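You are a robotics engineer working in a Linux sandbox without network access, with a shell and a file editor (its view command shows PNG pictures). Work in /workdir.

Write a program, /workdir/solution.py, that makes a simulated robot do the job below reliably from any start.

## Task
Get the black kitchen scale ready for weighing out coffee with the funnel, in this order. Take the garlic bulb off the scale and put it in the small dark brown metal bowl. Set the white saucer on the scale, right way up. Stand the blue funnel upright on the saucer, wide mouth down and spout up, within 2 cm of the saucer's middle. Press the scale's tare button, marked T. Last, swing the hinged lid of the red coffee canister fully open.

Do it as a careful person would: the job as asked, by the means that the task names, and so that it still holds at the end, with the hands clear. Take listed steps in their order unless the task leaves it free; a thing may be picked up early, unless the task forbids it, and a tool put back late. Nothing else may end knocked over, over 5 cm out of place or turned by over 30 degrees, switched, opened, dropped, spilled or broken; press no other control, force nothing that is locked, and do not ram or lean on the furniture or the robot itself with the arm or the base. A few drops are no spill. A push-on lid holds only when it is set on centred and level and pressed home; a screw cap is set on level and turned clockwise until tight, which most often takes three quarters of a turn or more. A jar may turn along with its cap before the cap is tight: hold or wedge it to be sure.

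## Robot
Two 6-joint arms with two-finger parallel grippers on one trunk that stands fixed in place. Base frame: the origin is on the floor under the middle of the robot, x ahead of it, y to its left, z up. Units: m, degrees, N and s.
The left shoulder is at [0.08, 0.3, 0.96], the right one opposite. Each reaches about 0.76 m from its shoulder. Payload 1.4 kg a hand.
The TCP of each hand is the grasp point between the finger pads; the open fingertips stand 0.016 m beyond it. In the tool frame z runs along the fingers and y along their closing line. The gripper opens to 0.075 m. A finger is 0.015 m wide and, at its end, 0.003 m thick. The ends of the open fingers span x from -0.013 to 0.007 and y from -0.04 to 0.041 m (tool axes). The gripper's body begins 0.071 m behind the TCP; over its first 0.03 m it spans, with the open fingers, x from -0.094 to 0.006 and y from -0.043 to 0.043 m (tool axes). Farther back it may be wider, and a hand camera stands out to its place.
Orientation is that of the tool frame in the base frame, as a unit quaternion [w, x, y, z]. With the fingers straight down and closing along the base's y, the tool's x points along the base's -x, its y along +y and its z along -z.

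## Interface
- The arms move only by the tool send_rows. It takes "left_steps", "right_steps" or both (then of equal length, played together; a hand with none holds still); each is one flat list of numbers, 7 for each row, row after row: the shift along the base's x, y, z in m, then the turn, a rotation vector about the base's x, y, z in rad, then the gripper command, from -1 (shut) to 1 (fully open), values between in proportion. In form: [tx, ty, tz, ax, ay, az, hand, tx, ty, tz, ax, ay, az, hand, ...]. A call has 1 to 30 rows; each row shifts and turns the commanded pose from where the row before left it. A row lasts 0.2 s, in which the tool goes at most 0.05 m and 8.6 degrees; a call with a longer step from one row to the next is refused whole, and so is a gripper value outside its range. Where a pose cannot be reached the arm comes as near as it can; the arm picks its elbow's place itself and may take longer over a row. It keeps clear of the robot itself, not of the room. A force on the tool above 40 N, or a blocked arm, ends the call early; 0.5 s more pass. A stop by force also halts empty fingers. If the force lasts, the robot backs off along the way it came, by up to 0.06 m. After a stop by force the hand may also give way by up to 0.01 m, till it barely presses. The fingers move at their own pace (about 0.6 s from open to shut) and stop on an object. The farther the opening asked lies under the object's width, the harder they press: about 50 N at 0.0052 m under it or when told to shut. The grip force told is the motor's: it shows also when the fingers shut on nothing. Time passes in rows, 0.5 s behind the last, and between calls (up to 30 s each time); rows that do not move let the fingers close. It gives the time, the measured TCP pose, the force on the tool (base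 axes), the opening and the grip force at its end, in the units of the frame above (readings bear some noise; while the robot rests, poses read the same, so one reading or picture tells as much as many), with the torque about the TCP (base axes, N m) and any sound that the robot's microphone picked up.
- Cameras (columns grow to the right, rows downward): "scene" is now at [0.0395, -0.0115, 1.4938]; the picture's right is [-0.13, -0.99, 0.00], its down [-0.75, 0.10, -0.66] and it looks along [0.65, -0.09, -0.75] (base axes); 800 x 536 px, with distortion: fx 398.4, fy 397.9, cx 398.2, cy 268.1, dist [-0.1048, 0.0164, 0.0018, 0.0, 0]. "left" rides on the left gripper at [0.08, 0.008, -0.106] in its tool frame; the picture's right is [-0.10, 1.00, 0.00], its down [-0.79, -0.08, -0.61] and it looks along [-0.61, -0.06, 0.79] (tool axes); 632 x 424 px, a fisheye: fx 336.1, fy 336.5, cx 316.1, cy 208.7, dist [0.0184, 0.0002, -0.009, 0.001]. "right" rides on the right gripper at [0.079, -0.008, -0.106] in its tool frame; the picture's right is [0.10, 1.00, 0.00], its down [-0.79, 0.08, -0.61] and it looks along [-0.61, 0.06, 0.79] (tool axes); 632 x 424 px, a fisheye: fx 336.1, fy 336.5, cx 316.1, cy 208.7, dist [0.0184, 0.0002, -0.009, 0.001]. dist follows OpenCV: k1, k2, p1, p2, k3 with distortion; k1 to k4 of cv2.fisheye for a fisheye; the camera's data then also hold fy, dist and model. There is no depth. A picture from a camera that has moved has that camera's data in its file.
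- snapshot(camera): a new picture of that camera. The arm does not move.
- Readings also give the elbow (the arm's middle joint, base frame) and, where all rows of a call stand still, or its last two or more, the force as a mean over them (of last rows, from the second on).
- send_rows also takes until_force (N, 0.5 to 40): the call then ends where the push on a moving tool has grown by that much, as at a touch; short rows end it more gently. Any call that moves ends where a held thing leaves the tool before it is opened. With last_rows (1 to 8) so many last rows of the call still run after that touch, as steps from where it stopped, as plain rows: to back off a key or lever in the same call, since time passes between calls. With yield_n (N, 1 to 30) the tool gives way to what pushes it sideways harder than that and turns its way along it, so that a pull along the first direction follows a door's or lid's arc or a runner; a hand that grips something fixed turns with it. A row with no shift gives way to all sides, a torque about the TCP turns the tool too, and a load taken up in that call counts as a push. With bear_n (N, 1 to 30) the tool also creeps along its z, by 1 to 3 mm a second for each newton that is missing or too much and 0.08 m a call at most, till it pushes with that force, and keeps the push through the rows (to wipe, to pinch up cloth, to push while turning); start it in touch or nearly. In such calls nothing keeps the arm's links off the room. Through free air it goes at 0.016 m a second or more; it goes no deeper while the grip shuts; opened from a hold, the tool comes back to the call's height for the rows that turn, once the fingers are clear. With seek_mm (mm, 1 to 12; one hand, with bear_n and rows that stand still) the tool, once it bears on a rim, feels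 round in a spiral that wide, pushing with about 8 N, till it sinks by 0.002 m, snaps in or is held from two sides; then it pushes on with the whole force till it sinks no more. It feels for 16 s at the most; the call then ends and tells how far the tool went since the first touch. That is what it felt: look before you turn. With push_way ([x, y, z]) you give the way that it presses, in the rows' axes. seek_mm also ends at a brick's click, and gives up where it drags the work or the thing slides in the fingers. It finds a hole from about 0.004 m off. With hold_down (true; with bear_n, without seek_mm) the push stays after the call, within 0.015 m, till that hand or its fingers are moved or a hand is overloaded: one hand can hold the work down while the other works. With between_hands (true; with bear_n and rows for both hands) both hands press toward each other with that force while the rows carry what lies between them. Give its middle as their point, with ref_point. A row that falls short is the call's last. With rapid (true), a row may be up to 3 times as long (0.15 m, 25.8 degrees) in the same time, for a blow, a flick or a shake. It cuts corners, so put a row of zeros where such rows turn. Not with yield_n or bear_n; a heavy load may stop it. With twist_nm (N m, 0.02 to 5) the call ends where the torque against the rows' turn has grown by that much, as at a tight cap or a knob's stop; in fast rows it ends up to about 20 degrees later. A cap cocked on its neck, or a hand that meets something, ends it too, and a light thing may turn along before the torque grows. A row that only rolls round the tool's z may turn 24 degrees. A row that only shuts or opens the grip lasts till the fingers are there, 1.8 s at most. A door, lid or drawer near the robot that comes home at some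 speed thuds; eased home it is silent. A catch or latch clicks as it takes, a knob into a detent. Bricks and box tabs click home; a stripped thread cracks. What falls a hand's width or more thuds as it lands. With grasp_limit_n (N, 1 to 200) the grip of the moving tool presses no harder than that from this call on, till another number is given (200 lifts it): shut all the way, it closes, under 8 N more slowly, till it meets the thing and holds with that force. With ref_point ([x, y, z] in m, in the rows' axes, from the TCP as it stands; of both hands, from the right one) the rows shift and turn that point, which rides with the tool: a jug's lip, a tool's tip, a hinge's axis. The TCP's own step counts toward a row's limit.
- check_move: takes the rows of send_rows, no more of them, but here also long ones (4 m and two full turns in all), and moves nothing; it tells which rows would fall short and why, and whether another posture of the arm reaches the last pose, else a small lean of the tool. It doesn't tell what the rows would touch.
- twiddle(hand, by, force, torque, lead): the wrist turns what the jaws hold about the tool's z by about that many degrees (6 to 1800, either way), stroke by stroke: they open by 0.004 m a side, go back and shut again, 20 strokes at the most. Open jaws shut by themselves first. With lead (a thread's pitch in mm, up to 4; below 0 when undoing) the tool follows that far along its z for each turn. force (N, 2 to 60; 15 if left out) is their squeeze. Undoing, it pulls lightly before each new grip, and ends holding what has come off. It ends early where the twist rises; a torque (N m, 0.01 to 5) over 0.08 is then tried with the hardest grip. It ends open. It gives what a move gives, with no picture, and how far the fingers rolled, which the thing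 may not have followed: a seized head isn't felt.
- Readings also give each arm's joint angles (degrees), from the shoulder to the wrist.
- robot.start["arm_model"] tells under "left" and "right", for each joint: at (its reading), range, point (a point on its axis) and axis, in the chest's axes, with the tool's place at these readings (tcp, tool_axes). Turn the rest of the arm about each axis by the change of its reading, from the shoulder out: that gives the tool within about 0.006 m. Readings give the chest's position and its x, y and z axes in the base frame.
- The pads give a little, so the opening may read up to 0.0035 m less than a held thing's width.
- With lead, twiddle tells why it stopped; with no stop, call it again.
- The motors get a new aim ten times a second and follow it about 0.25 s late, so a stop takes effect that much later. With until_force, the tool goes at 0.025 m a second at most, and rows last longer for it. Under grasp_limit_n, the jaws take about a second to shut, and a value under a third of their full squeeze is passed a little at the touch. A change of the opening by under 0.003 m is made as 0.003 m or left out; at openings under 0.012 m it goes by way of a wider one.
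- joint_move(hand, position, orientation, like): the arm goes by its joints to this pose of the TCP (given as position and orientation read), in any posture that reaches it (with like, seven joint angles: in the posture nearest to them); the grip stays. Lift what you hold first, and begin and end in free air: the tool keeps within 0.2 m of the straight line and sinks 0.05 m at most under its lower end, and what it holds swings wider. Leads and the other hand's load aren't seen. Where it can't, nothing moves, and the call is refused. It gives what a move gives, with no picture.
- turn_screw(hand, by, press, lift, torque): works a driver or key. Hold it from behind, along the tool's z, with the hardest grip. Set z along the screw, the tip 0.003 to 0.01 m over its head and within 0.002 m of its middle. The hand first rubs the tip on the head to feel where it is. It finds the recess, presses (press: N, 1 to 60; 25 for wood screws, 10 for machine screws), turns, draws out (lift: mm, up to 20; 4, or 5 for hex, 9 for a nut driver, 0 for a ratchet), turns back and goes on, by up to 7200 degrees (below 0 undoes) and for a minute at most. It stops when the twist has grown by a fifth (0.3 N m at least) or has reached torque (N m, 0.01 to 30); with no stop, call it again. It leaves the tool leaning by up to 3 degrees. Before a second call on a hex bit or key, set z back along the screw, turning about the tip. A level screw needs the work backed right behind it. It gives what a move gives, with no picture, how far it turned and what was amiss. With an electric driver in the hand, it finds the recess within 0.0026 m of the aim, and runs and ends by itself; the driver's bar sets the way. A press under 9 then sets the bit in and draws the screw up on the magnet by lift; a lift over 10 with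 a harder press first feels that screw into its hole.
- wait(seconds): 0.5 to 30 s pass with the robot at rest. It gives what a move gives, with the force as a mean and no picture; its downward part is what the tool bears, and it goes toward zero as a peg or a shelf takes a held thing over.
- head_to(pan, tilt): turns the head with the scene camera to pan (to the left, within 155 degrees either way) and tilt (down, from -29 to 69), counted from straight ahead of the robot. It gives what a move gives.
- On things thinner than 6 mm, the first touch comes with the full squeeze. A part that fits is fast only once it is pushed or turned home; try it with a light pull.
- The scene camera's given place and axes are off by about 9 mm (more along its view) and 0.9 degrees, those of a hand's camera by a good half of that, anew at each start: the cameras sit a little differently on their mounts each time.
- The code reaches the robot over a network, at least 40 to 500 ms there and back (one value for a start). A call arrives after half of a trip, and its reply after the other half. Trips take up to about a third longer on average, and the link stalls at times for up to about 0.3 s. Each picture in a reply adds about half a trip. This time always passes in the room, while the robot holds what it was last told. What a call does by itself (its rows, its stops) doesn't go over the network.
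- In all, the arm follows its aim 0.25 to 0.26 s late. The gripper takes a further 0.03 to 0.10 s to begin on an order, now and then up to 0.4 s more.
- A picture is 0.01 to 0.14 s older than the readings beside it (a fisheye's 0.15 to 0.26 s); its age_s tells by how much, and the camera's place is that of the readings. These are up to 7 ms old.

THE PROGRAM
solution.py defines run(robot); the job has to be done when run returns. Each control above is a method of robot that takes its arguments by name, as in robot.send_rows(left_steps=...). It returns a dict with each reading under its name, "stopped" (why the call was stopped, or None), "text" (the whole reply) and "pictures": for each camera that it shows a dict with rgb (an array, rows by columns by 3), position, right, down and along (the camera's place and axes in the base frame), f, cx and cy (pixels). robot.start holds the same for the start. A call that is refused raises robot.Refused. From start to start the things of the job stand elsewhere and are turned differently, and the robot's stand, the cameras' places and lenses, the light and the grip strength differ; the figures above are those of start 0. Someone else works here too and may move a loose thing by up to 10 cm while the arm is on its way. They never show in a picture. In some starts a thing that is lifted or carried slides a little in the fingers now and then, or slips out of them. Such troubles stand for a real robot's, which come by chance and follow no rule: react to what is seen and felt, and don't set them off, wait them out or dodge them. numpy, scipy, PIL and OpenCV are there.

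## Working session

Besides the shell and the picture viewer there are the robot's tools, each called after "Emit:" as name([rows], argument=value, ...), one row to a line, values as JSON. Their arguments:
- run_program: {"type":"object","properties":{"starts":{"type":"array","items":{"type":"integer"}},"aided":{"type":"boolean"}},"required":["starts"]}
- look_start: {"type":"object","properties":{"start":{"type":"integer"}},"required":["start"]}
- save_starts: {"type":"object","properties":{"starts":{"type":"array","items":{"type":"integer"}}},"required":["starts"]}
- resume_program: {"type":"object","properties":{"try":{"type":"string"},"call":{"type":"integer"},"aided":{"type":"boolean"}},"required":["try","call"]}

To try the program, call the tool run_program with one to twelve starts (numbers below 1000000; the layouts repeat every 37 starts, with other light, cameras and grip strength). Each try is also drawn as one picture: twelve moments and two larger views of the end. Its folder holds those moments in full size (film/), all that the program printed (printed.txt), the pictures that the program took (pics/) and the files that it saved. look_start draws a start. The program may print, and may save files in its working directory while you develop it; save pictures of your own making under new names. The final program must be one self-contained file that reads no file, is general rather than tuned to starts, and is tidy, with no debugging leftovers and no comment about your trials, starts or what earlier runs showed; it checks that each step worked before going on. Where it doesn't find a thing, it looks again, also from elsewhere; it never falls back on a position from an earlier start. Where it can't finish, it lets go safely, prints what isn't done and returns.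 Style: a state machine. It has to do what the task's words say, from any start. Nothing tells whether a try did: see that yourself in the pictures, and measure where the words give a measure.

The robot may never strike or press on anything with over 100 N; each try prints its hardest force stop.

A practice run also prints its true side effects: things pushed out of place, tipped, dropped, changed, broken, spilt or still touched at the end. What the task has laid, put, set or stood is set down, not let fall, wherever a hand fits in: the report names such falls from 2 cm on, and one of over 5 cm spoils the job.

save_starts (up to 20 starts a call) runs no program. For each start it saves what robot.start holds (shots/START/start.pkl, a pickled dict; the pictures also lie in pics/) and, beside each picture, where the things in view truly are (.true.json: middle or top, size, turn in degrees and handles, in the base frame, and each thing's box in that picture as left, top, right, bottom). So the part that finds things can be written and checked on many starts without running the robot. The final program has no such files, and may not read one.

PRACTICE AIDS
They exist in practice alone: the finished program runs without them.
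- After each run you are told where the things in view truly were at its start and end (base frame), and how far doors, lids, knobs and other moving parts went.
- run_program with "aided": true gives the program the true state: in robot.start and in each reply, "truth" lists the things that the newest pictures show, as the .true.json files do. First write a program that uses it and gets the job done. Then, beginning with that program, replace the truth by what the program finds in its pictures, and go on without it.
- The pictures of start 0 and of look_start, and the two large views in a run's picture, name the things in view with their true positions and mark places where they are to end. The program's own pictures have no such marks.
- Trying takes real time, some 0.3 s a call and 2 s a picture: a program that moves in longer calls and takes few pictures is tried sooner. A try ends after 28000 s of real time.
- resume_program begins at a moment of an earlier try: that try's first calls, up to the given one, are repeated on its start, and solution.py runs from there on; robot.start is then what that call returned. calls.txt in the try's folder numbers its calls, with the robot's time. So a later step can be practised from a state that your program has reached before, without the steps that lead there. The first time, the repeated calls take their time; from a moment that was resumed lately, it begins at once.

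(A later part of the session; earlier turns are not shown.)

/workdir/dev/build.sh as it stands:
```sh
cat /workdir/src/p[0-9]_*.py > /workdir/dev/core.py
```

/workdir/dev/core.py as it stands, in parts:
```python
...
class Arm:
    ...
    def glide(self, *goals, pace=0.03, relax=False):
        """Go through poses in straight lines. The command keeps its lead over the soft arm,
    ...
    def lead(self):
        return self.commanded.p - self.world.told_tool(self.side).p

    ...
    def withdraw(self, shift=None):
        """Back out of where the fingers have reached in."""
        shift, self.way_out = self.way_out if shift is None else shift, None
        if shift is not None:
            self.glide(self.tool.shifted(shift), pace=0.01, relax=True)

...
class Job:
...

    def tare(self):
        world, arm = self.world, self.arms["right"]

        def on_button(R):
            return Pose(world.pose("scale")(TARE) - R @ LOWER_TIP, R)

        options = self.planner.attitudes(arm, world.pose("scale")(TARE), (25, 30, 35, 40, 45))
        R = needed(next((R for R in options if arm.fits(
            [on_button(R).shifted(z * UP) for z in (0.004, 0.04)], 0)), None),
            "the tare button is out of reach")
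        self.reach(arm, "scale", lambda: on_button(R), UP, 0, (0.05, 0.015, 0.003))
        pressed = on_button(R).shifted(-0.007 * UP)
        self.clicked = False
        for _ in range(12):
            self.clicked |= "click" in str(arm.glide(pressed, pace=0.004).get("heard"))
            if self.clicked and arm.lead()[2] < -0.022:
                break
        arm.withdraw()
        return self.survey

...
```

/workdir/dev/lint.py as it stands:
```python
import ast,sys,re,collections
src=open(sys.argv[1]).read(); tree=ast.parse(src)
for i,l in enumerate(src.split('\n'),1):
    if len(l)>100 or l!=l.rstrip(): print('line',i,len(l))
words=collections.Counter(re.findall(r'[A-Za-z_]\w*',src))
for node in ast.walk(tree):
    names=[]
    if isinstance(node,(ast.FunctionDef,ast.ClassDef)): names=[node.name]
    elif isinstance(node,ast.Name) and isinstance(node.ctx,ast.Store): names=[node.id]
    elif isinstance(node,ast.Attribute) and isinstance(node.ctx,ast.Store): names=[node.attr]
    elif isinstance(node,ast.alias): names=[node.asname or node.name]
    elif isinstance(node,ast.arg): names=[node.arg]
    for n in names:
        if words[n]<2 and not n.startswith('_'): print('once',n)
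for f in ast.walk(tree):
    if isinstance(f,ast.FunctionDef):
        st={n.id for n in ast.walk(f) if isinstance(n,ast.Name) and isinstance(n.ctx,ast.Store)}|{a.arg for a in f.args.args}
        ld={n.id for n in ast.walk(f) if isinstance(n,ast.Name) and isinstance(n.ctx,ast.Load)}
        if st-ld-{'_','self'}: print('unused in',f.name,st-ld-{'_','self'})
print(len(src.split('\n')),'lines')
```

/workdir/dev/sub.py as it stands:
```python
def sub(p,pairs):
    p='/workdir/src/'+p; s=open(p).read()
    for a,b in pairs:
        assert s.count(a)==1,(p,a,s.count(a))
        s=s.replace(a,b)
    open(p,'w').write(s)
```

View /workdir/pics/ends.png

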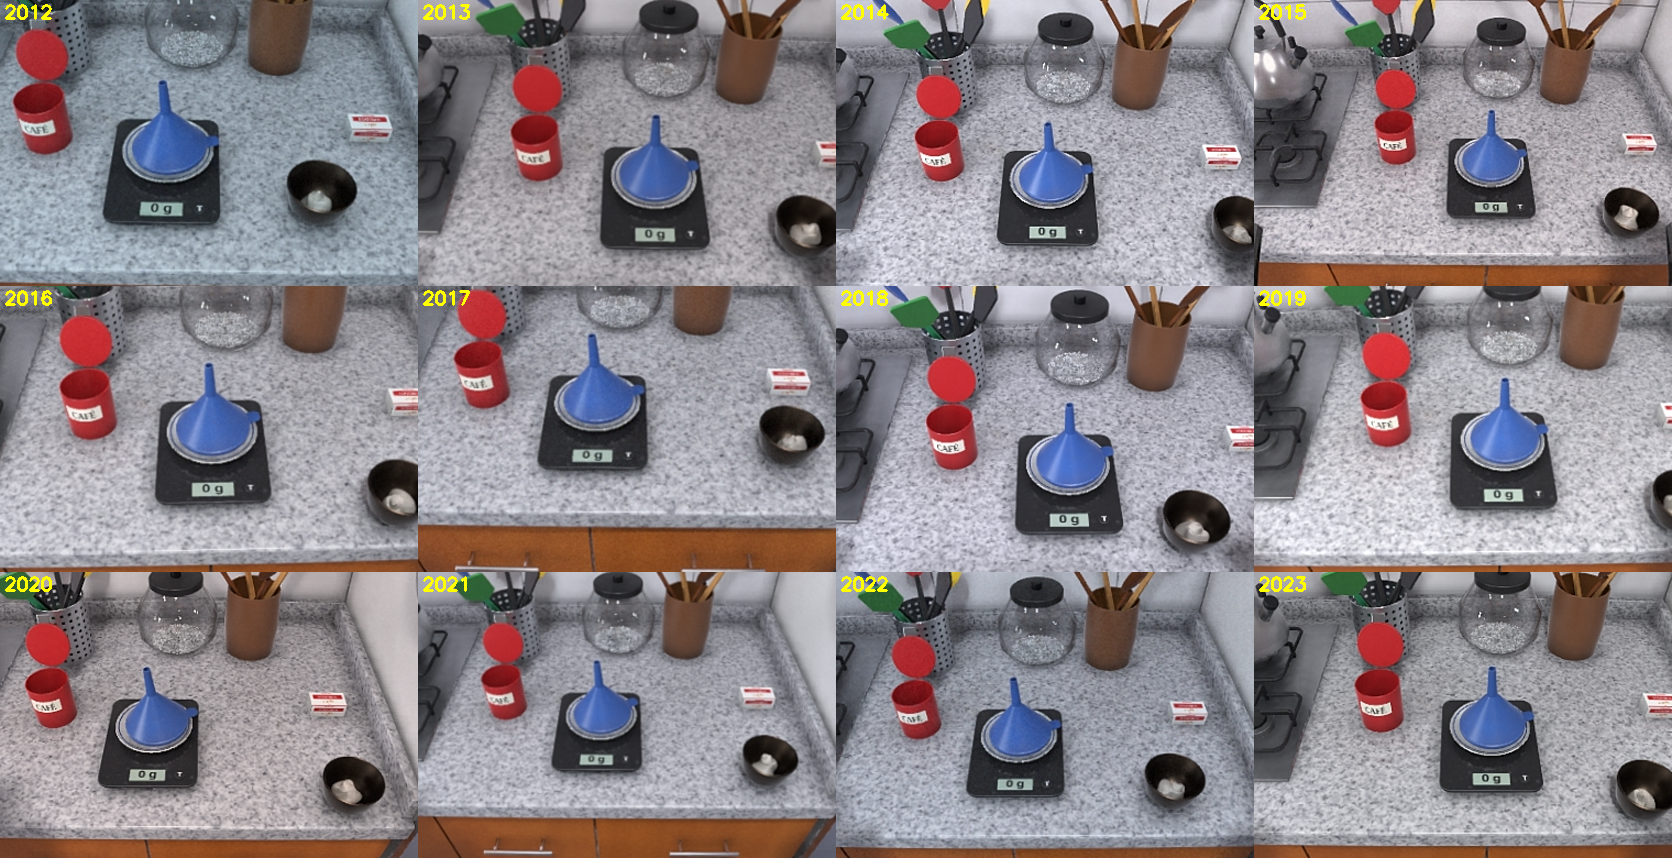

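```bash
cd /workdir; for d in runs/036* runs/032*; do echo -n "$(basename $d): "; awk '/== the scale tared/{f=1} /== the lid/{f=0} f' $d/debug.txt | grep -E "lead|heard" | tail -9 | head -7 | sed -E 's/.*err (\[[^]]*\]).*lead \[[ ]*[-0-9.]+ +[-0-9.]+ +([-0-9.]+)\].*/\2/; s/.*heard.*click.*/CLICK/' | tr '\n' ' '; echo; done; awk '/== the scale tared/{f=1} /== the lid/{f=0} f' runs/036_start1055/debug.txt | grep -E "lead|heard" | tail -9
```

```text
036_start1011: -2. CLICK -7. -12. -17. -21. -25. 
036_start1024: -2. -3. CLICK -8. -13. -18. -23. 
036_start1025: 2. CLICK -4. -10. -15. -20. -25. 
036_start1048: 8. -0. CLICK -7. -13. -18. -22. 
036_start1055: 5. CLICK -2. -8. -13. -18. -23. 
036_start1070: -5. -9. -13. -16. -19. -21. -24. 
032_start1: 5. 5. CLICK -2. -7. -12. -16. 
032_start10: 7. 7. CLICK -0. -6. -12. -17. 
032_start11: 9. 11. CLICK 4. -3. -8. -13. 
032_start12: 8. 8. CLICK 1. -5. -9. -14. 
032_start125: 2. 4. CLICK -3. -9. -15. -20. 
032_start13: 8. 4. CLICK -2. -8. -13. -17. 
032_start14: -2. -1. CLICK -7. -12. -18. -22. 
032_start34: -1. 0. CLICK -6. -11. -16. -20. 
 #195 t292 r -> (548 -9 941) h31 t35 r0  err [-0.  0. -1.] 0.1deg lead [1. 0. 5.] w0.0
 #196 heard click
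 #196 t294 r -> (548 -9 931) h31 t35 r0  err [1. 1. 7.] 0.6deg lead [ 0. -1. -2.] w0.0
 #197 t295 r -> (548 -9 931) h31 t35 r0  err [ 1. -0.  6.] 0.9deg lead [-1. -1. -8.] w0.0
 #198 t296 r -> (548 -9 931) h31 t35 r0  err [1. 0. 6.] 0.9deg lead [ -2.  -1. -13.] w0.0
 #199 t297 r -> (548 -9 931) h31 t35 r0  err [1. 1. 5.] 0.8deg lead [ -3.  -2. -18.] w0.0
 #200 t299 r -> (548 -9 931) h31 t35 r0  err [1. 1. 4.] 0.6deg lead [ -4.  -3. -23.] w0.0
 #201 t301 r -> (548 -8 982) h31 t36 r-0  err [-1. -1.  2.] 0.2deg lead [ 1.  1. -2.] w0.0
 #202 t305 r -> (230 -300 1050) h0 t22 r0 via1 err [ 3. -1.  2.] 0.4deg lead [-3.  1. -2.] w0.0
```

```bash
cd /workdir; python3 - <<'E'
import cv2,numpy as np,glob,json,re
def pic_for(run):
    calls=[l.split() for l in open(f'runs/{run}/calls.txt')]
    snaps=[int(c[0]) for c in calls if c[3]=='snapshot']
    pics=sorted(f for f in glob.glob(f'runs/{run}/pics/*.png') if not f.split('/')[-1].startswith('000'))
    return dict(zip(snaps,pics))
m=pic_for('041_start2017')
print([(k,v[-13:]) for k,v in m.items() if 185<k<212])
ims=[cv2.resize(cv2.imread(m[k])[90:290,216:416],None,fx=3,fy=3,interpolation=cv2.INTER_CUBIC) for k in [k for k in m if 190<k<=198][-2:]]
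cv2.imwrite('pics/m.png',np.hstack(ims))
E
python3 - <<'E'
import json,glob
d=json.load(open(sorted(glob.glob('/workdir/shots/*/pics/*scene.true.json'))[0]))
for t in (d if isinstance(d,list) else d.get('things',d)):
    s=json.dumps(t)
    if 'tare' in s: print(s[:400])
E
```

```text
[(190, '217_scene.png'), (191, '218_right.png'), (194, '221_right.png'), (198, '225_right.png'), (209, '237_scene.png'), (210, '/238_left.png')]
{"name": "kitchen scale tare button", "centre": [0.544, -0.005, 0.919], "handles": [[0.544, -0.005, 0.921]], "moves": "slides", "axis": [0.0, 0.0, -1.0], "now": -0.0, "shut_open": [0.0, 0.002], "box": [353, 254, 362, 262]}
```

View /workdir/pics/m.png

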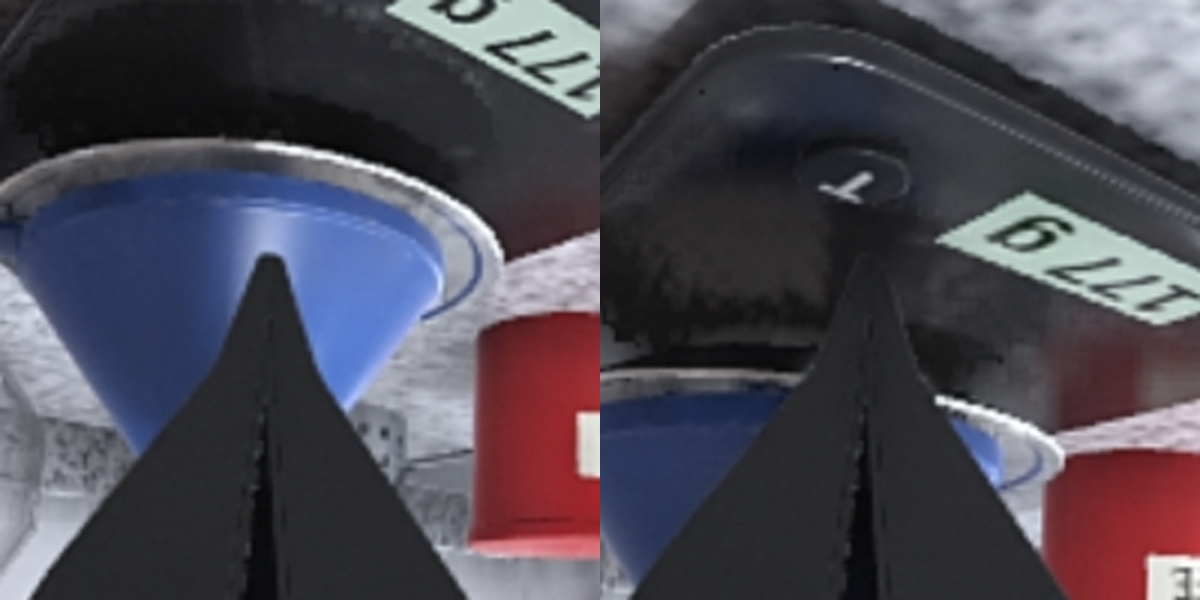

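```bash
cd /workdir; cat > solution.py <<'E'
def tell(r):
    t = r.get("truth") or []
    t = t["things"] if isinstance(t, dict) else t
    print(r.get("right_position"), r.get("right_ft_force"), r.get("heard"), [o.get("now") for o in t if "tare" in o["name"]])
def run(robot):
    tell(robot.start)
    tell(robot.snapshot(camera="right"))
    for _ in range(3):
        tell(robot.send_rows(right_steps=[0, 0, -0.004, 0, 0, 0, -1] * 2))
        tell(robot.snapshot(camera="right"))
E
```

```text
(no output)
```

Emit:
resume_program(try="041_start2017", call=203, aided=true)

```text
start 2017: the program ran to its end; ended at 319 s after 7 calls; force stops 0; side effects: scale tare is still touched; picture: runs/042_start2017/film.png
truly, at the start (base frame, m): garlic middle [0.668, 0.102, 0.936], turned -90.0 degrees; copper bowl middle [0.518, -0.175, 0.93], turned 140.0 degrees; saucer middle [0.547, 0.33, 0.911], turned -84.0 degrees; kitchen scale pan top [0.648, 0.05, 0.918], turned -90.0 degrees; funnel middle [0.662, -0.175, 0.962], turned -90.0 degrees; kitchen scale tare button middle [0.544, -0.005, 0.919], slid to -0.0 (shut 0.0, open 0.002); coffee canister lid middle [0.708, 0.25, 0.989], turned to -0.0 degrees (shut 0.0, open 105.0); coffee canister middle [0.71, 0.25, 0.942], turned -90.0 degrees; matches box middle [0.73, -0.29, 0.915], turned -90.0 degrees; kitchen scale middle [0.63, 0.05, 0.909], turned -90.0 degrees; utensil unit top drawer middle [0.694, -0.165, 0.719], slid to 0.0 (shut 0.0, open 0.43); front right gas knob middle [0.61, 0.6, 0.919], turned to 0.0 degrees (shut 0.0, open 180.0); printed tea towel middle [0.4, -0.682, 0.968], its own corners [[0.39, -0.624, 0.824], [0.395, -0.733, 0.823], [0.403, -0.736, 0.862],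 [0.409, -0.625, 0.859]], 6% lying open; oven door middle [0.458, -0.697, 0.888], turned to -0.0 degrees (shut 0.0, open 88.0); back right gas knob middle [0.61, 0.663, 0.919], turned to 0.0 degrees (shut 0.0, open 180.0)
truly, at the end (base frame, m): garlic middle [0.563, -0.256, 0.924], turned -154.0 degrees; copper bowl middle [0.568, -0.252, 0.93], turned 145.0 degrees; saucer middle [0.649, 0.046, 0.929], turned -108.0 degrees; kitchen scale pan top [0.648, 0.05, 0.918], turned -90.0 degrees; funnel middle [0.652, 0.037, 1.001], turned -73.0 degrees; kitchen scale tare button middle [0.544, -0.005, 0.917], slid to 0.002 (shut 0.0, open 0.002); coffee canister lid middle [0.708, 0.25, 0.989], turned to -0.0 degrees (shut 0.0, open 105.0); kitchen scale middle [0.63, 0.05, 0.909], turned -90.0 degrees; coffee canister middle [0.71, 0.25, 0.942], turned -90.0 degrees; utensil unit top drawer middle [0.694, -0.165, 0.719], slid to 0.0 (shut 0.0, open 0.43); matches box middle [0.73, -0.29, 0.915], turned -90.0 degrees; wooden spoon middle [0.897, -0.148, 1.05], turned -162.0 degrees; salt jar middle [0.96, 0.015, 0.975], turned -90.0 degrees; spatula middle [0.883, 0.236, 1.039], turned -126.0 degrees; spoon crock middle [0.945, -0.15, 0.975], turned -90.0 degrees; wooden spatula middle [0.944, -0.086, 1.073], turned -154.0 degrees
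truly, parts that move: kitchen scale tare button slides from 0 (shut) to 2 (open) mm: -0 at the start, -0 to 2 on the way, 2 at the end; coffee canister lid turns from 0 (shut) to 105 (open) degrees: -0 at the start, -0 to -0 on the way, -0 at the end; utensil unit top drawer slides from 0 (shut) to 430 (open) mm: 0 at the start, 0 to 0 on the way, 0 at the end; front right gas knob turns from 0 (shut) to 180 (open) degrees: 0 at the start, 0 to 0 on the way, 0 at the end; oven door turns from 0 (shut) to 88 (open) degrees: -0 at the start, -0 to -0 on the way, -0 at the end; back right gas knob turns from 0 (shut) to 180 (open) degrees: 0 at the start, 0 to 0 on the way, 0 at the end; back middle gas knob turns from 0 (shut) to 180 (open) degrees: 0 at the start, 0 to 0 on the way, 0 at the end; kettle whistle turns from 0 (shut) to 70 (open) degrees: -0 at the start, -0 to -0 on the way, -0 at the end
[0.5417, -0.0028, 0.9366] [-5.5, -3.1, 2.8] click [0.0012]
None None None [0.0012]
[0.542, -0.0029, 0.9355] [3.3, 3.5, 8.1] None [0.002]
None None None [0.002]
[0.5419, -0.0028, 0.9349] [3.7, 2.0, 10.2] None [0.002]
None None None [0.002]
[0.5419, -0.0029, 0.9342] [-5.1, -2.9, 9.9] None [0.002]
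None None None [0.002]
```

```bash
cd /workdir; cp dev/core.py solution.py; python3 - <<'E'
import cv2,numpy as np,glob
fs=sorted(glob.glob('runs/042*/pics/*right.png')); print(fs)
cv2.imwrite('pics/m.png',np.hstack([cv2.convertScaleAbs(cv2.resize(cv2.imread(f)[120:240,256:376],None,fx=4,fy=4,interpolation=cv2.INTER_CUBIC),alpha=2.2) for f in (fs[0],fs[-1])]))
E
```

```text
['runs/042_start2017/pics/239_right.png', 'runs/042_start2017/pics/242_right.png', 'runs/042_start2017/pics/244_right.png', 'runs/042_start2017/pics/246_right.png']
```

View /workdir/pics/m.png

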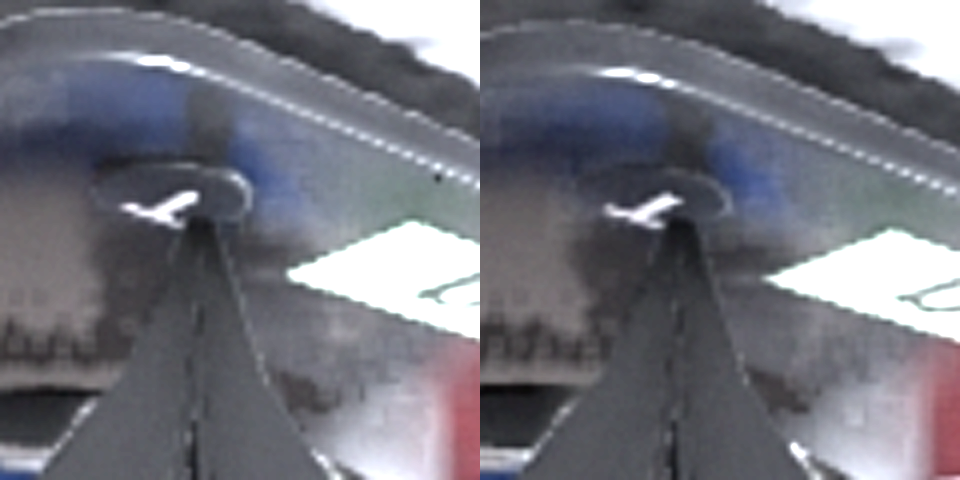

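```bash
cd /workdir/dev; python3 - <<'E'
from sub import sub
sub('p5_job.py',[
('''        self.clicked = False
        for _ in range(12):
            self.clicked |= "click" in str(arm.glide(pressed, pace=0.004).get("heard"))
            if self.clicked and arm.lead()[2] < -0.022:
                break
        arm.withdraw()
''','''        self.clicked = any("click" in str(arm.glide(pressed, pace=0.004).get("heard"))
                           for _ in range(12))
        if self.clicked:
            for _ in range(4):
                arm.glide(pressed, pace=0.004)
        arm.withdraw()
'''),
('''    def tare(self):
''','''    def tare(self):
        """Press harder stroke by stroke till the button clicks, and then on to its stop."""
'''),
])
E
sh build.sh; python3 lint.py core.py; cp core.py ../solution.py; cp core.py sol_v4.py; md5sum ../solution.py
```

```text
unused in outline {'_step'}
1683 lines
be38e5c0fd22c804712b22405760324b  ../solution.py
```

Emit:
run_program(starts=[2024,2025,2026,2027,2028,2029,2030,2031,2032,2033,2034,2035])

```text
start 2024: the program ran to its end; ended at 130 s after 60 calls; force stops 0; side effects: garlic on the floor; picture: runs/043_start2024/film.png
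truly, at the start (base frame, m): garlic middle [0.657, -0.016, 0.936], turned 102.0 degrees; copper bowl middle [0.493, -0.327, 0.93], turned 59.0 degrees; saucer middle [0.47, 0.255, 0.911], turned -54.0 degrees; kitchen scale pan top [0.598, 0.0, 0.918], turned -90.0 degrees; funnel middle [0.662, -0.173, 0.962], turned -90.0 degrees; kitchen scale tare button middle [0.494, -0.055, 0.919], slid to -0.0 (shut 0.0, open 0.002); coffee canister lid middle [0.658, 0.2, 0.989], turned to -0.0 degrees (shut 0.0, open 105.0); silicone pot grip middle [0.35, -0.542, 1.051], turned -90.0 degrees; front right gas knob middle [0.56, 0.55, 0.919], turned to 0.0 degrees (shut 0.0, open 180.0); coffee canister middle [0.66, 0.2, 0.942], turned -90.0 degrees; silicone pot grip middle [0.35, -0.626, 1.051], turned -90.0 degrees; matches box middle [0.68, -0.34, 0.915], turned -90.0 degrees; utensil unit top drawer middle [0.644, -0.215, 0.719], slid to 0.0 (shut 0.0, open 0.43); back right gas knob middle [0.56, 0.613, 0.919], turned to 0.0 degrees (shut 0.0, open 180.0); kitchen scale middle [0.58, 0.0, 0.909], turned -90.0 degrees; oven function knob middle [0.391, -0.577, 1.18], turned to 0.0 degrees (shut 0.0, open 120.0)
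truly, at the end (base frame, m): garlic middle [0.238, -0.107, 0.019], turned 24.0 degrees; copper bowl middle [0.475, -0.362, 0.93], turned 62.0 degrees; saucer middle [0.47, 0.255, 0.911], turned -54.0 degrees; kitchen scale pan top [0.598, 0.0, 0.918], turned -90.0 degrees; funnel middle [0.662, -0.173, 0.962], turned -90.0 degrees; kitchen scale tare button middle [0.494, -0.055, 0.919], slid to -0.0 (shut 0.0, open 0.002); coffee canister lid middle [0.658, 0.2, 0.989], turned to -0.0 degrees (shut 0.0, open 105.0); silicone pot grip middle [0.35, -0.542, 1.051], turned -90.0 degrees; matches box middle [0.68, -0.34, 0.915], turned -90.0 degrees; strainer middle [0.6, -0.423, 1.291], turned -90.0 degrees; kitchen scale middle [0.58, 0.0, 0.909], turned -90.0 degrees; utensil unit top drawer middle [0.644, -0.215, 0.719], slid to 0.0 (shut 0.0, open 0.43); printed tea towel middle [0.35, -0.732, 0.968], its own corners [[0.34, -0.674, 0.824], [0.345, -0.783, 0.823], [0.353, -0.786, 0.862], [0.359, -0.675, 0.859]], 6% lying open; front right gas knob middle [0.56, 0.55, 0.919], turned to 0.0 degrees (shut 0.0, open 180.0); oven door middle [0.408, -0.747, 0.888], turned to -0.0 degrees (shut 0.0, open 88.0)
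truly, parts that move: kitchen scale tare button slides from 0 (shut) to 2 (open) mm: -0 at the start, -0 to -0 on the way, -0 at the end; coffee canister lid turns from 0 (shut) to 105 (open) degrees: -0 at the start, -0 to -0 on the way, -0 at the end; front right gas knob turns from 0 (shut) to 180 (open) degrees: 0 at the start, 0 to 0 on the way, 0 at the end; utensil unit top drawer slides from 0 (shut) to 430 (open) mm: 0 at the start, 0 to 0 on the way, 0 at the end; back right gas knob turns from 0 (shut) to 180 (open) degrees: 0 at the start, 0 to 0 on the way, 0 at the end; oven function knob turns from 0 (shut) to 120 (open) degrees: 0 at the start, 0 to 0 on the way, 0 at the end; oven door turns from 0 (shut) to 88 (open) degrees: -0 at the start, -0 to -0 on the way, -0 at the end
Setback: the bowl is not where it was.
Setback: the right arm has no free way.
Setback: the right arm has no free way.
Setback: the right arm has no free way.
Setback: the right arm has no free way.
Setback: the right arm has no free way.
Setback: the right arm has no free way.
Setback: the right arm has no free way.
Setback: the right arm has no free way.
Setback: the right arm has no free way.
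Setback: the right arm has no free way.
Setback: the right arm has no free way.
Setback: the right arm has no free way.
Setback: the right arm has no free way.
Setback: the right arm has no free way.
Setback: the right arm has no free way.
Setback: the right arm has no free way.
Setback: the right arm has no free way.
Setback: the right arm has no free way.
Setback: the right arm has no free way.
Setback: the right arm has no free way.
Not done: the garlic in the bowl; the saucer on the scale; the funnel on the saucer; the scale tared; the lid's catch undone; the canister back in its place; the lid fully open.

start 2025: the program ran to its end; ended at 573 s after 372 calls; force stops 0; side effects: none; picture: runs/043_start2025/film.png
truly, at the start (base frame, m): garlic middle [0.609, 0.064, 0.936], turned 98.0 degrees; copper bowl middle [0.463, -0.162, 0.93], turned -79.0 degrees; saucer middle [0.469, 0.21, 0.911], turned -53.0 degrees; kitchen scale pan top [0.598, 0.0, 0.918], turned -90.0 degrees; funnel middle [0.676, -0.181, 0.962], turned -90.0 degrees; kitchen scale tare button middle [0.494, -0.055, 0.919], slid to -0.0 (shut 0.0, open 0.002); coffee canister lid middle [0.658, 0.2, 0.989], turned to -0.0 degrees (shut 0.0, open 105.0); silicone pot grip middle [0.35, -0.542, 1.051], turned -90.0 degrees; front right gas knob middle [0.56, 0.55, 0.919], turned to 0.0 degrees (shut 0.0, open 180.0); coffee canister middle [0.66, 0.2, 0.942], turned -90.0 degrees; matches box middle [0.68, -0.34, 0.915], turned -90.0 degrees; utensil unit top drawer middle [0.644, -0.215, 0.719], slid to 0.0 (shut 0.0, open 0.43); back right gas knob middle [0.56, 0.613, 0.919], turned to 0.0 degrees (shut 0.0, open 180.0); kitchen scale middle [0.58, 0.0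, 0.909], turned -90.0 degrees
truly, at the end (base frame, m): garlic middle [0.508, -0.24, 0.923], turned 60.0 degrees; copper bowl middle [0.509, -0.241, 0.93], turned -85.0 degrees; saucer middle [0.598, -0.002, 0.929], turned -65.0 degrees; kitchen scale pan top [0.598, 0.0, 0.918], turned -90.0 degrees; funnel middle [0.602, -0.009, 1.001], turned -73.0 degrees; kitchen scale tare button middle [0.494, -0.055, 0.919], slid to -0.0 (shut 0.0, open 0.002); coffee canister lid middle [0.712, 0.192, 1.03], turned to 105.0 degrees (shut 0.0, open 105.0); silicone pot grip middle [0.35, -0.542, 1.051], turned -90.0 degrees; silicone pot grip middle [0.35, -0.626, 1.051], turned -90.0 degrees; oven function knob middle [0.391, -0.577, 1.18], turned to 0.0 degrees (shut 0.0, open 120.0); front right gas knob middle [0.56, 0.55, 0.919], turned to 0.0 degrees (shut 0.0, open 180.0); strainer middle [0.6, -0.423, 1.291], turned -90.0 degrees; coffee canister middle [0.658, 0.2, 0.942], turned -99.0 degrees
truly, parts that move: kitchen scale tare button slides from 0 (shut) to 2 (open) mm: -0 at the start, -0 to 2 on the way, -0 at the end; coffee canister lid turns from 0 (shut) to 105 (open) degrees: -0 at the start, -0 to 105 on the way, 105 at the end; front right gas knob turns from 0 (shut) to 180 (open) degrees: 0 at the start, 0 to 0 on the way, 0 at the end; utensil unit top drawer slides from 0 (shut) to 430 (open) mm: 0 at the start, 0 to 0 on the way, 0 at the end; back right gas knob turns from 0 (shut) to 180 (open) degrees: 0 at the start, 0 to 0 on the way, 0 at the end; oven function knob turns from 0 (shut) to 120 (open) degrees: 0 at the start, 0 to 0 on the way, 0 at the end; utensil unit second drawer slides from 0 (shut) to 430 (open) mm: 0 at the start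, 0 to 0 on the way, 0 at the end; kettle whistle turns from 0 (shut) to 70 (open) degrees: -0 at the start, -0 to -0 on the way, -0 at the end
Setback: the right arm was stopped: stopped in row 4 (right hand): the held thing left the tool; the commanded pose is now the measured one.
The scale is ready and the canister is open.

start 2026: the program ran to its end; ended at 166 s after 67 calls; force stops 0; side effects: none; picture: runs/043_start2026/film.png
truly, at the start (base frame, m): garlic middle [0.663, -0.084, 0.936], turned -150.0 degrees; copper bowl middle [0.447, -0.246, 0.93], turned -91.0 degrees; saucer middle [0.476, 0.131, 0.911], turned 102.0 degrees; kitchen scale pan top [0.598, -0.05, 0.918], turned -90.0 degrees; funnel middle [0.578, -0.231, 0.962], turned -90.0 degrees; kitchen scale tare button middle [0.494, -0.105, 0.919], slid to -0.0 (shut 0.0, open 0.002); coffee canister lid middle [0.658, 0.15, 0.989], turned to -0.0 degrees (shut 0.0, open 105.0); front right gas knob middle [0.56, 0.5, 0.919], turned to 0.0 degrees (shut 0.0, open 180.0); kitchen scale middle [0.58, -0.05, 0.909], turned -90.0 degrees; back right gas knob middle [0.56, 0.563, 0.919], turned to 0.0 degrees (shut 0.0, open 180.0); utensil unit top drawer middle [0.644, -0.265, 0.719], slid to 0.0 (shut 0.0, open 0.43); coffee canister middle [0.66, 0.15, 0.942], turned -90.0 degrees; matches box middle [0.68, -0.39, 0.915], turned -90.0 degrees; back middle gas knob middle [0.56, 0.625, 0.919], turned to 0.0 degrees (shut 0.0, open 180.0)
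truly, at the end (base frame, m): garlic middle [0.578, -0.158, 0.918], turned -130.0 degrees; copper bowl middle [0.447, -0.246, 0.93], turned -91.0 degrees; saucer middle [0.476, 0.131, 0.911], turned 102.0 degrees; kitchen scale pan top [0.598, -0.05, 0.918], turned -90.0 degrees; funnel middle [0.576, -0.245, 0.962], turned -91.0 degrees; kitchen scale tare button middle [0.494, -0.105, 0.919], slid to -0.0 (shut 0.0, open 0.002); coffee canister lid middle [0.658, 0.15, 0.989], turned to -0.0 degrees (shut 0.0, open 105.0); silicone pot grip middle [0.35, -0.592, 1.051], turned -90.0 degrees; oven function knob middle [0.391, -0.628, 1.18], turned to 0.0 degrees (shut 0.0, open 120.0); silicone pot grip middle [0.35, -0.676, 1.051], turned -90.0 degrees; front right gas knob middle [0.56, 0.5, 0.919], turned to 0.0 degrees (shut 0.0, open 180.0); back right gas knob middle [0.56, 0.563, 0.919], turned to 0.0 degrees (shut 0.0, open 180.0)
truly, parts that move: kitchen scale tare button slides from 0 (shut) to 2 (open) mm: -0 at the start, -0 to -0 on the way, -0 at the end; coffee canister lid turns from 0 (shut) to 105 (open) degrees: -0 at the start, -0 to -0 on the way, -0 at the end; front right gas knob turns from 0 (shut) to 180 (open) degrees: 0 at the start, 0 to 0 on the way, 0 at the end; back right gas knob turns from 0 (shut) to 180 (open) degrees: 0 at the start, 0 to 0 on the way, 0 at the end; utensil unit top drawer slides from 0 (shut) to 430 (open) mm: 0 at the start, 0 to 0 on the way, 0 at the end; back middle gas knob turns from 0 (shut) to 180 (open) degrees: 0 at the start, 0 to 0 on the way, 0 at the end; oven function knob turns from 0 (shut) to 120 (open) degrees: 0 at the start, 0 to 0 on the way, 0 at the end
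Setback: the right arm was stopped: stopped in row 8 (right hand): the held thing left the tool; the commanded pose is now the measured one.
Setback: no arm can take the garlic.
Setback: no arm can take the garlic.
Setback: no arm can take the garlic.
Setback: no arm can take the garlic.
Setback: no arm can take the garlic.
Setback: no arm can take the garlic.
Setback: no arm can take the garlic.
Not done: the garlic in the bowl; the saucer on the scale; the funnel on the saucer; the scale tared; the lid's catch undone; the canister back in its place; the lid fully open.

start 2027: the program ran to its end; ended at 589 s after 393 calls; force stops 0; side effects: none; picture: runs/043_start2027/film.png
truly, at the start (base frame, m): garlic middle [0.61, 0.11, 0.936], turned 107.0 degrees; copper bowl middle [0.45, -0.166, 0.93], turned 59.0 degrees; saucer middle [0.513, 0.246, 0.911], turned 4.0 degrees; kitchen scale pan top [0.598, 0.05, 0.918], turned -90.0 degrees; funnel middle [0.604, -0.145, 0.962], turned -90.0 degrees; kitchen scale tare button middle [0.494, -0.005, 0.919], slid to -0.0 (shut 0.0, open 0.002); coffee canister lid middle [0.658, 0.25, 0.989], turned to -0.0 degrees (shut 0.0, open 105.0); silicone pot grip middle [0.35, -0.492, 1.051], turned -90.0 degrees; silicone pot grip middle [0.35, -0.575, 1.051], turned -90.0 degrees; coffee canister middle [0.66, 0.25, 0.942], turned -90.0 degrees; kitchen scale middle [0.58, 0.05, 0.909], turned -90.0 degrees; matches box middle [0.68, -0.29, 0.915], turned -90.0 degrees; oven function knob middle [0.391, -0.527, 1.18], turned to 0.0 degrees (shut 0.0, open 120.0); printed tea towel middle [0.35, -0.682, 0.968], its own corners [[0.34, -0.624, 0.824], [0.345, -0.733, 0.823], [0.353, -0.736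, 0.862], [0.359, -0.625, 0.859]], 6% lying open; front right gas knob middle [0.56, 0.6, 0.919], turned to 0.0 degrees (shut 0.0, open 180.0); utensil unit top drawer middle [0.644, -0.165, 0.719], slid to 0.0 (shut 0.0, open 0.43)
truly, at the end (base frame, m): garlic middle [0.451, -0.162, 0.923], turned 73.0 degrees; copper bowl middle [0.45, -0.166, 0.93], turned 59.0 degrees; saucer middle [0.598, 0.049, 0.929], turned -15.0 degrees; kitchen scale pan top [0.598, 0.05, 0.918], turned -90.0 degrees; funnel middle [0.597, 0.041, 1.001], turned -94.0 degrees; kitchen scale tare button middle [0.494, -0.005, 0.919], slid to -0.0 (shut 0.0, open 0.002); coffee canister lid middle [0.714, 0.247, 1.03], turned to 105.0 degrees (shut 0.0, open 105.0); silicone pot grip middle [0.35, -0.492, 1.051], turned -90.0 degrees; silicone pot grip middle [0.35, -0.575, 1.051], turned -90.0 degrees; oven function knob middle [0.391, -0.527, 1.18], turned to 0.0 degrees (shut 0.0, open 120.0); printed tea towel middle [0.35, -0.682, 0.968], its own corners [[0.34, -0.624, 0.824], [0.345, -0.733, 0.823], [0.353, -0.736, 0.862], [0.359, -0.625, 0.859]], 6% lying open; strainer middle [0.6, -0.373, 1.291], turned -90.0 degrees; coffee canister middle [0.66, 0.251, 0.942], turned -94.0 degrees; kitchen scale middle [0.58, 0.05, 0.909], turned -90.0 degrees
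truly, parts that move: kitchen scale tare button slides from 0 (shut) to 2 (open) mm: -0 at the start, -0 to 2 on the way, -0 at the end; coffee canister lid turns from 0 (shut) to 105 (open) degrees: -0 at the start, -0 to 105 on the way, 105 at the end; oven function knob turns from 0 (shut) to 120 (open) degrees: 0 at the start, 0 to 0 on the way, 0 at the end; front right gas knob turns from 0 (shut) to 180 (open) degrees: 0 at the start, 0 to 0 on the way, 0 at the end; utensil unit top drawer slides from 0 (shut) to 430 (open) mm: 0 at the start, 0 to 0 on the way, 0 at the end; oven door turns from 0 (shut) to 88 (open) degrees: -0 at the start, -0 to -0 on the way, -0 at the end; back right gas knob turns from 0 (shut) to 180 (open) degrees: 0 at the start, 0 to 0 on the way, 0 at the end; kettle whistle turns from 0 (shut) to 70 (open) degrees: -0 at the start, -0 to -0 on the way, -0 at the end
Setback: the right arm was stopped: stopped in row 3 (right hand): the held thing left the tool; the commanded pose is now the measured one.
The scale is ready and the canister is open.

start 2028: the program ran to its end; ended at 441 s after 338 calls; force stops 0; side effects: none; picture: runs/043_start2028/film.png
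truly, at the start (base frame, m): garlic middle [0.552, -0.022, 0.936], turned 140.0 degrees; copper bowl middle [0.479, -0.175, 0.93], turned 142.0 degrees; saucer middle [0.48, 0.193, 0.911], turned -87.0 degrees; kitchen scale pan top [0.598, 0.0, 0.918], turned -90.0 degrees; funnel middle [0.622, -0.219, 0.962], turned -90.0 degrees; kitchen scale tare button middle [0.494, -0.055, 0.919], slid to -0.0 (shut 0.0, open 0.002); coffee canister lid middle [0.658, 0.2, 0.989], turned to -0.0 degrees (shut 0.0, open 105.0); silicone pot grip middle [0.35, -0.542, 1.051], turned -90.0 degrees; front right gas knob middle [0.56, 0.55, 0.919], turned to 0.0 degrees (shut 0.0, open 180.0); coffee canister middle [0.66, 0.2, 0.942], turned -90.0 degrees; silicone pot grip middle [0.35, -0.626, 1.051], turned -90.0 degrees; matches box middle [0.68, -0.34, 0.915], turned -90.0 degrees; utensil unit top drawer middle [0.644, -0.215, 0.719], slid to 0.0 (shut 0.0, open 0.43); back right gas knob middle [0.56, 0.613, 0.919], turned to 0.0 degrees (shut 0.0, open 180.0); kitchen scale middle [0.58, 0.0, 0.909], turned -90.0 degrees; oven function knob middle [0.391, -0.577, 1.18], turned to 0.0 degrees (shut 0.0, open 120.0)
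truly, at the end (base frame, m): garlic middle [0.473, -0.175, 0.924], turned 138.0 degrees; copper bowl middle [0.479, -0.175, 0.93], turned 142.0 degrees; saucer middle [0.598, -0.004, 0.929], turned -108.0 degrees; funnel middle [0.602, -0.013, 1.001], turned -73.0 degrees; kitchen scale tare button middle [0.494, -0.055, 0.919], slid to -0.0 (shut 0.0, open 0.002); coffee canister lid middle [0.715, 0.196, 1.03], turned to 105.0 degrees (shut 0.0, open 105.0); silicone pot grip middle [0.35, -0.542, 1.051], turned -90.0 degrees; oven function knob middle [0.391, -0.577, 1.18], turned to 0.0 degrees (shut 0.0, open 120.0); silicone pot grip middle [0.35, -0.626, 1.051], turned -90.0 degrees; front right gas knob middle [0.56, 0.55, 0.919], turned to 0.0 degrees (shut 0.0, open 180.0); strainer middle [0.6, -0.423, 1.291], turned -90.0 degrees
truly, parts that move: kitchen scale tare button slides from 0 (shut) to 2 (open) mm: -0 at the start, -0 to 2 on the way, -0 at the end; coffee canister lid turns from 0 (shut) to 105 (open) degrees: -0 at the start, -0 to 105 on the way, 105 at the end; front right gas knob turns from 0 (shut) to 180 (open) degrees: 0 at the start, 0 to 0 on the way, 0 at the end; utensil unit top drawer slides from 0 (shut) to 430 (open) mm: 0 at the start, 0 to 0 on the way, 0 at the end; back right gas knob turns from 0 (shut) to 180 (open) degrees: 0 at the start, 0 to 0 on the way, 0 at the end; oven function knob turns from 0 (shut) to 120 (open) degrees: 0 at the start, 0 to 0 on the way, 0 at the end; utensil unit second drawer slides from 0 (shut) to 430 (open) mm: 0 at the start, 0 to 0 on the way, 0 at the end; back middle gas knob turns from 0 (shut) to 180 (open) degrees: 0 at the start, 0 to 0 on the way, 0 at the end
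Setback: the saucer is not where it was.
The scale is ready and the canister is open.

start 2029: the program ran to its end; ended at 503 s after 372 calls; force stops 0; side effects: none; picture: runs/043_start2029/film.png
truly, at the start (base frame, m): garlic middle [0.64, -0.088, 0.936], turned 77.0 degrees; copper bowl middle [0.468, -0.268, 0.93], turned -70.0 degrees; saucer middle [0.496, 0.136, 0.911], turned 177.0 degrees; kitchen scale pan top [0.598, -0.05, 0.918], turned -90.0 degrees; funnel middle [0.634, -0.219, 0.962], turned -90.0 degrees; kitchen scale tare button middle [0.494, -0.105, 0.919], slid to -0.0 (shut 0.0, open 0.002); coffee canister lid middle [0.658, 0.15, 0.989], turned to -0.0 degrees (shut 0.0, open 105.0); front right gas knob middle [0.56, 0.5, 0.919], turned to 0.0 degrees (shut 0.0, open 180.0); back right gas knob middle [0.56, 0.563, 0.919], turned to 0.0 degrees (shut 0.0, open 180.0); kitchen scale middle [0.58, -0.05, 0.909], turned -90.0 degrees; utensil unit top drawer middle [0.644, -0.265, 0.719], slid to 0.0 (shut 0.0, open 0.43); matches box middle [0.68, -0.39, 0.915], turned -90.0 degrees; coffee canister middle [0.66, 0.15, 0.942], turned -90.0 degrees; back middle gas knob middle [0.56, 0.625, 0.919], turned to 0.0 degrees (shut 0.0, open 180.0)
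truly, at the end (base frame, m): garlic middle [0.503, -0.33, 0.923], turned -95.0 degrees; copper bowl middle [0.503, -0.328, 0.93], turned -69.0 degrees; saucer middle [0.598, -0.05, 0.929], turned 164.0 degrees; funnel middle [0.602, -0.062, 1.0], turned -76.0 degrees; kitchen scale tare button middle [0.494, -0.105, 0.919], slid to -0.0 (shut 0.0, open 0.002); coffee canister lid middle [0.712, 0.142, 1.03], turned to 105.0 degrees (shut 0.0, open 105.0); silicone pot grip middle [0.35, -0.592, 1.051], turned -90.0 degrees; oven function knob middle [0.391, -0.628, 1.18], turned to 0.0 degrees (shut 0.0, open 120.0); silicone pot grip middle [0.35, -0.676, 1.051], turned -90.0 degrees; front right gas knob middle [0.56, 0.5, 0.919], turned to 0.0 degrees (shut 0.0, open 180.0); back right gas knob middle [0.56, 0.563, 0.919], turned to 0.0 degrees (shut 0.0, open 180.0)
truly, parts that move: kitchen scale tare button slides from 0 (shut) to 2 (open) mm: -0 at the start, -0 to 2 on the way, -0 at the end; coffee canister lid turns from 0 (shut) to 105 (open) degrees: -0 at the start, -0 to 105 on the way, 105 at the end; front right gas knob turns from 0 (shut) to 180 (open) degrees: 0 at the start, 0 to 0 on the way, 0 at the end; back right gas knob turns from 0 (shut) to 180 (open) degrees: 0 at the start, 0 to 0 on the way, 0 at the end; utensil unit top drawer slides from 0 (shut) to 430 (open) mm: 0 at the start, 0 to 0 on the way, 0 at the end; back middle gas knob turns from 0 (shut) to 180 (open) degrees: 0 at the start, 0 to 0 on the way, 0 at the end; oven function knob turns from 0 (shut) to 120 (open) degrees: 0 at the start, 0 to 0 on the way, 0 at the end; utensil unit second drawer slides from 0 (shut) to 430 (open) mm: 0 at the start, 0 to 0 on the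 way, 0 at the end
Setback: the bowl is not where it was.
Setback: the right arm was stopped: stopped in row 8 (right hand): the held thing left the tool; the commanded pose is now the measured one.
The scale is ready and the canister is open.

start 2030: the program ran to its end; ended at 565 s after 347 calls; force stops 0; side effects: none; picture: runs/043_start2030/film.png
truly, at the start (base frame, m): garlic middle [0.624, -0.051, 0.936], turned 13.0 degrees; copper bowl middle [0.509, -0.189, 0.93], turned -70.0 degrees; saucer middle [0.469, 0.222, 0.911], turned -29.0 degrees; kitchen scale pan top [0.598, 0.0, 0.918], turned -90.0 degrees; funnel middle [0.584, -0.334, 0.962], turned -90.0 degrees; kitchen scale tare button middle [0.494, -0.055, 0.919], slid to -0.0 (shut 0.0, open 0.002); coffee canister lid middle [0.658, 0.2, 0.989], turned to -0.0 degrees (shut 0.0, open 105.0); silicone pot grip middle [0.35, -0.542, 1.051], turned -90.0 degrees; front right gas knob middle [0.56, 0.55, 0.919], turned to 0.0 degrees (shut 0.0, open 180.0); coffee canister middle [0.66, 0.2, 0.942], turned -90.0 degrees; matches box middle [0.68, -0.34, 0.915], turned -90.0 degrees; utensil unit top drawer middle [0.644, -0.215, 0.719], slid to 0.0 (shut 0.0, open 0.43); back right gas knob middle [0.56, 0.613, 0.919], turned to 0.0 degrees (shut 0.0, open 180.0); kitchen scale middle [0.58, 0.0, 0.909], turned -90.0 degrees
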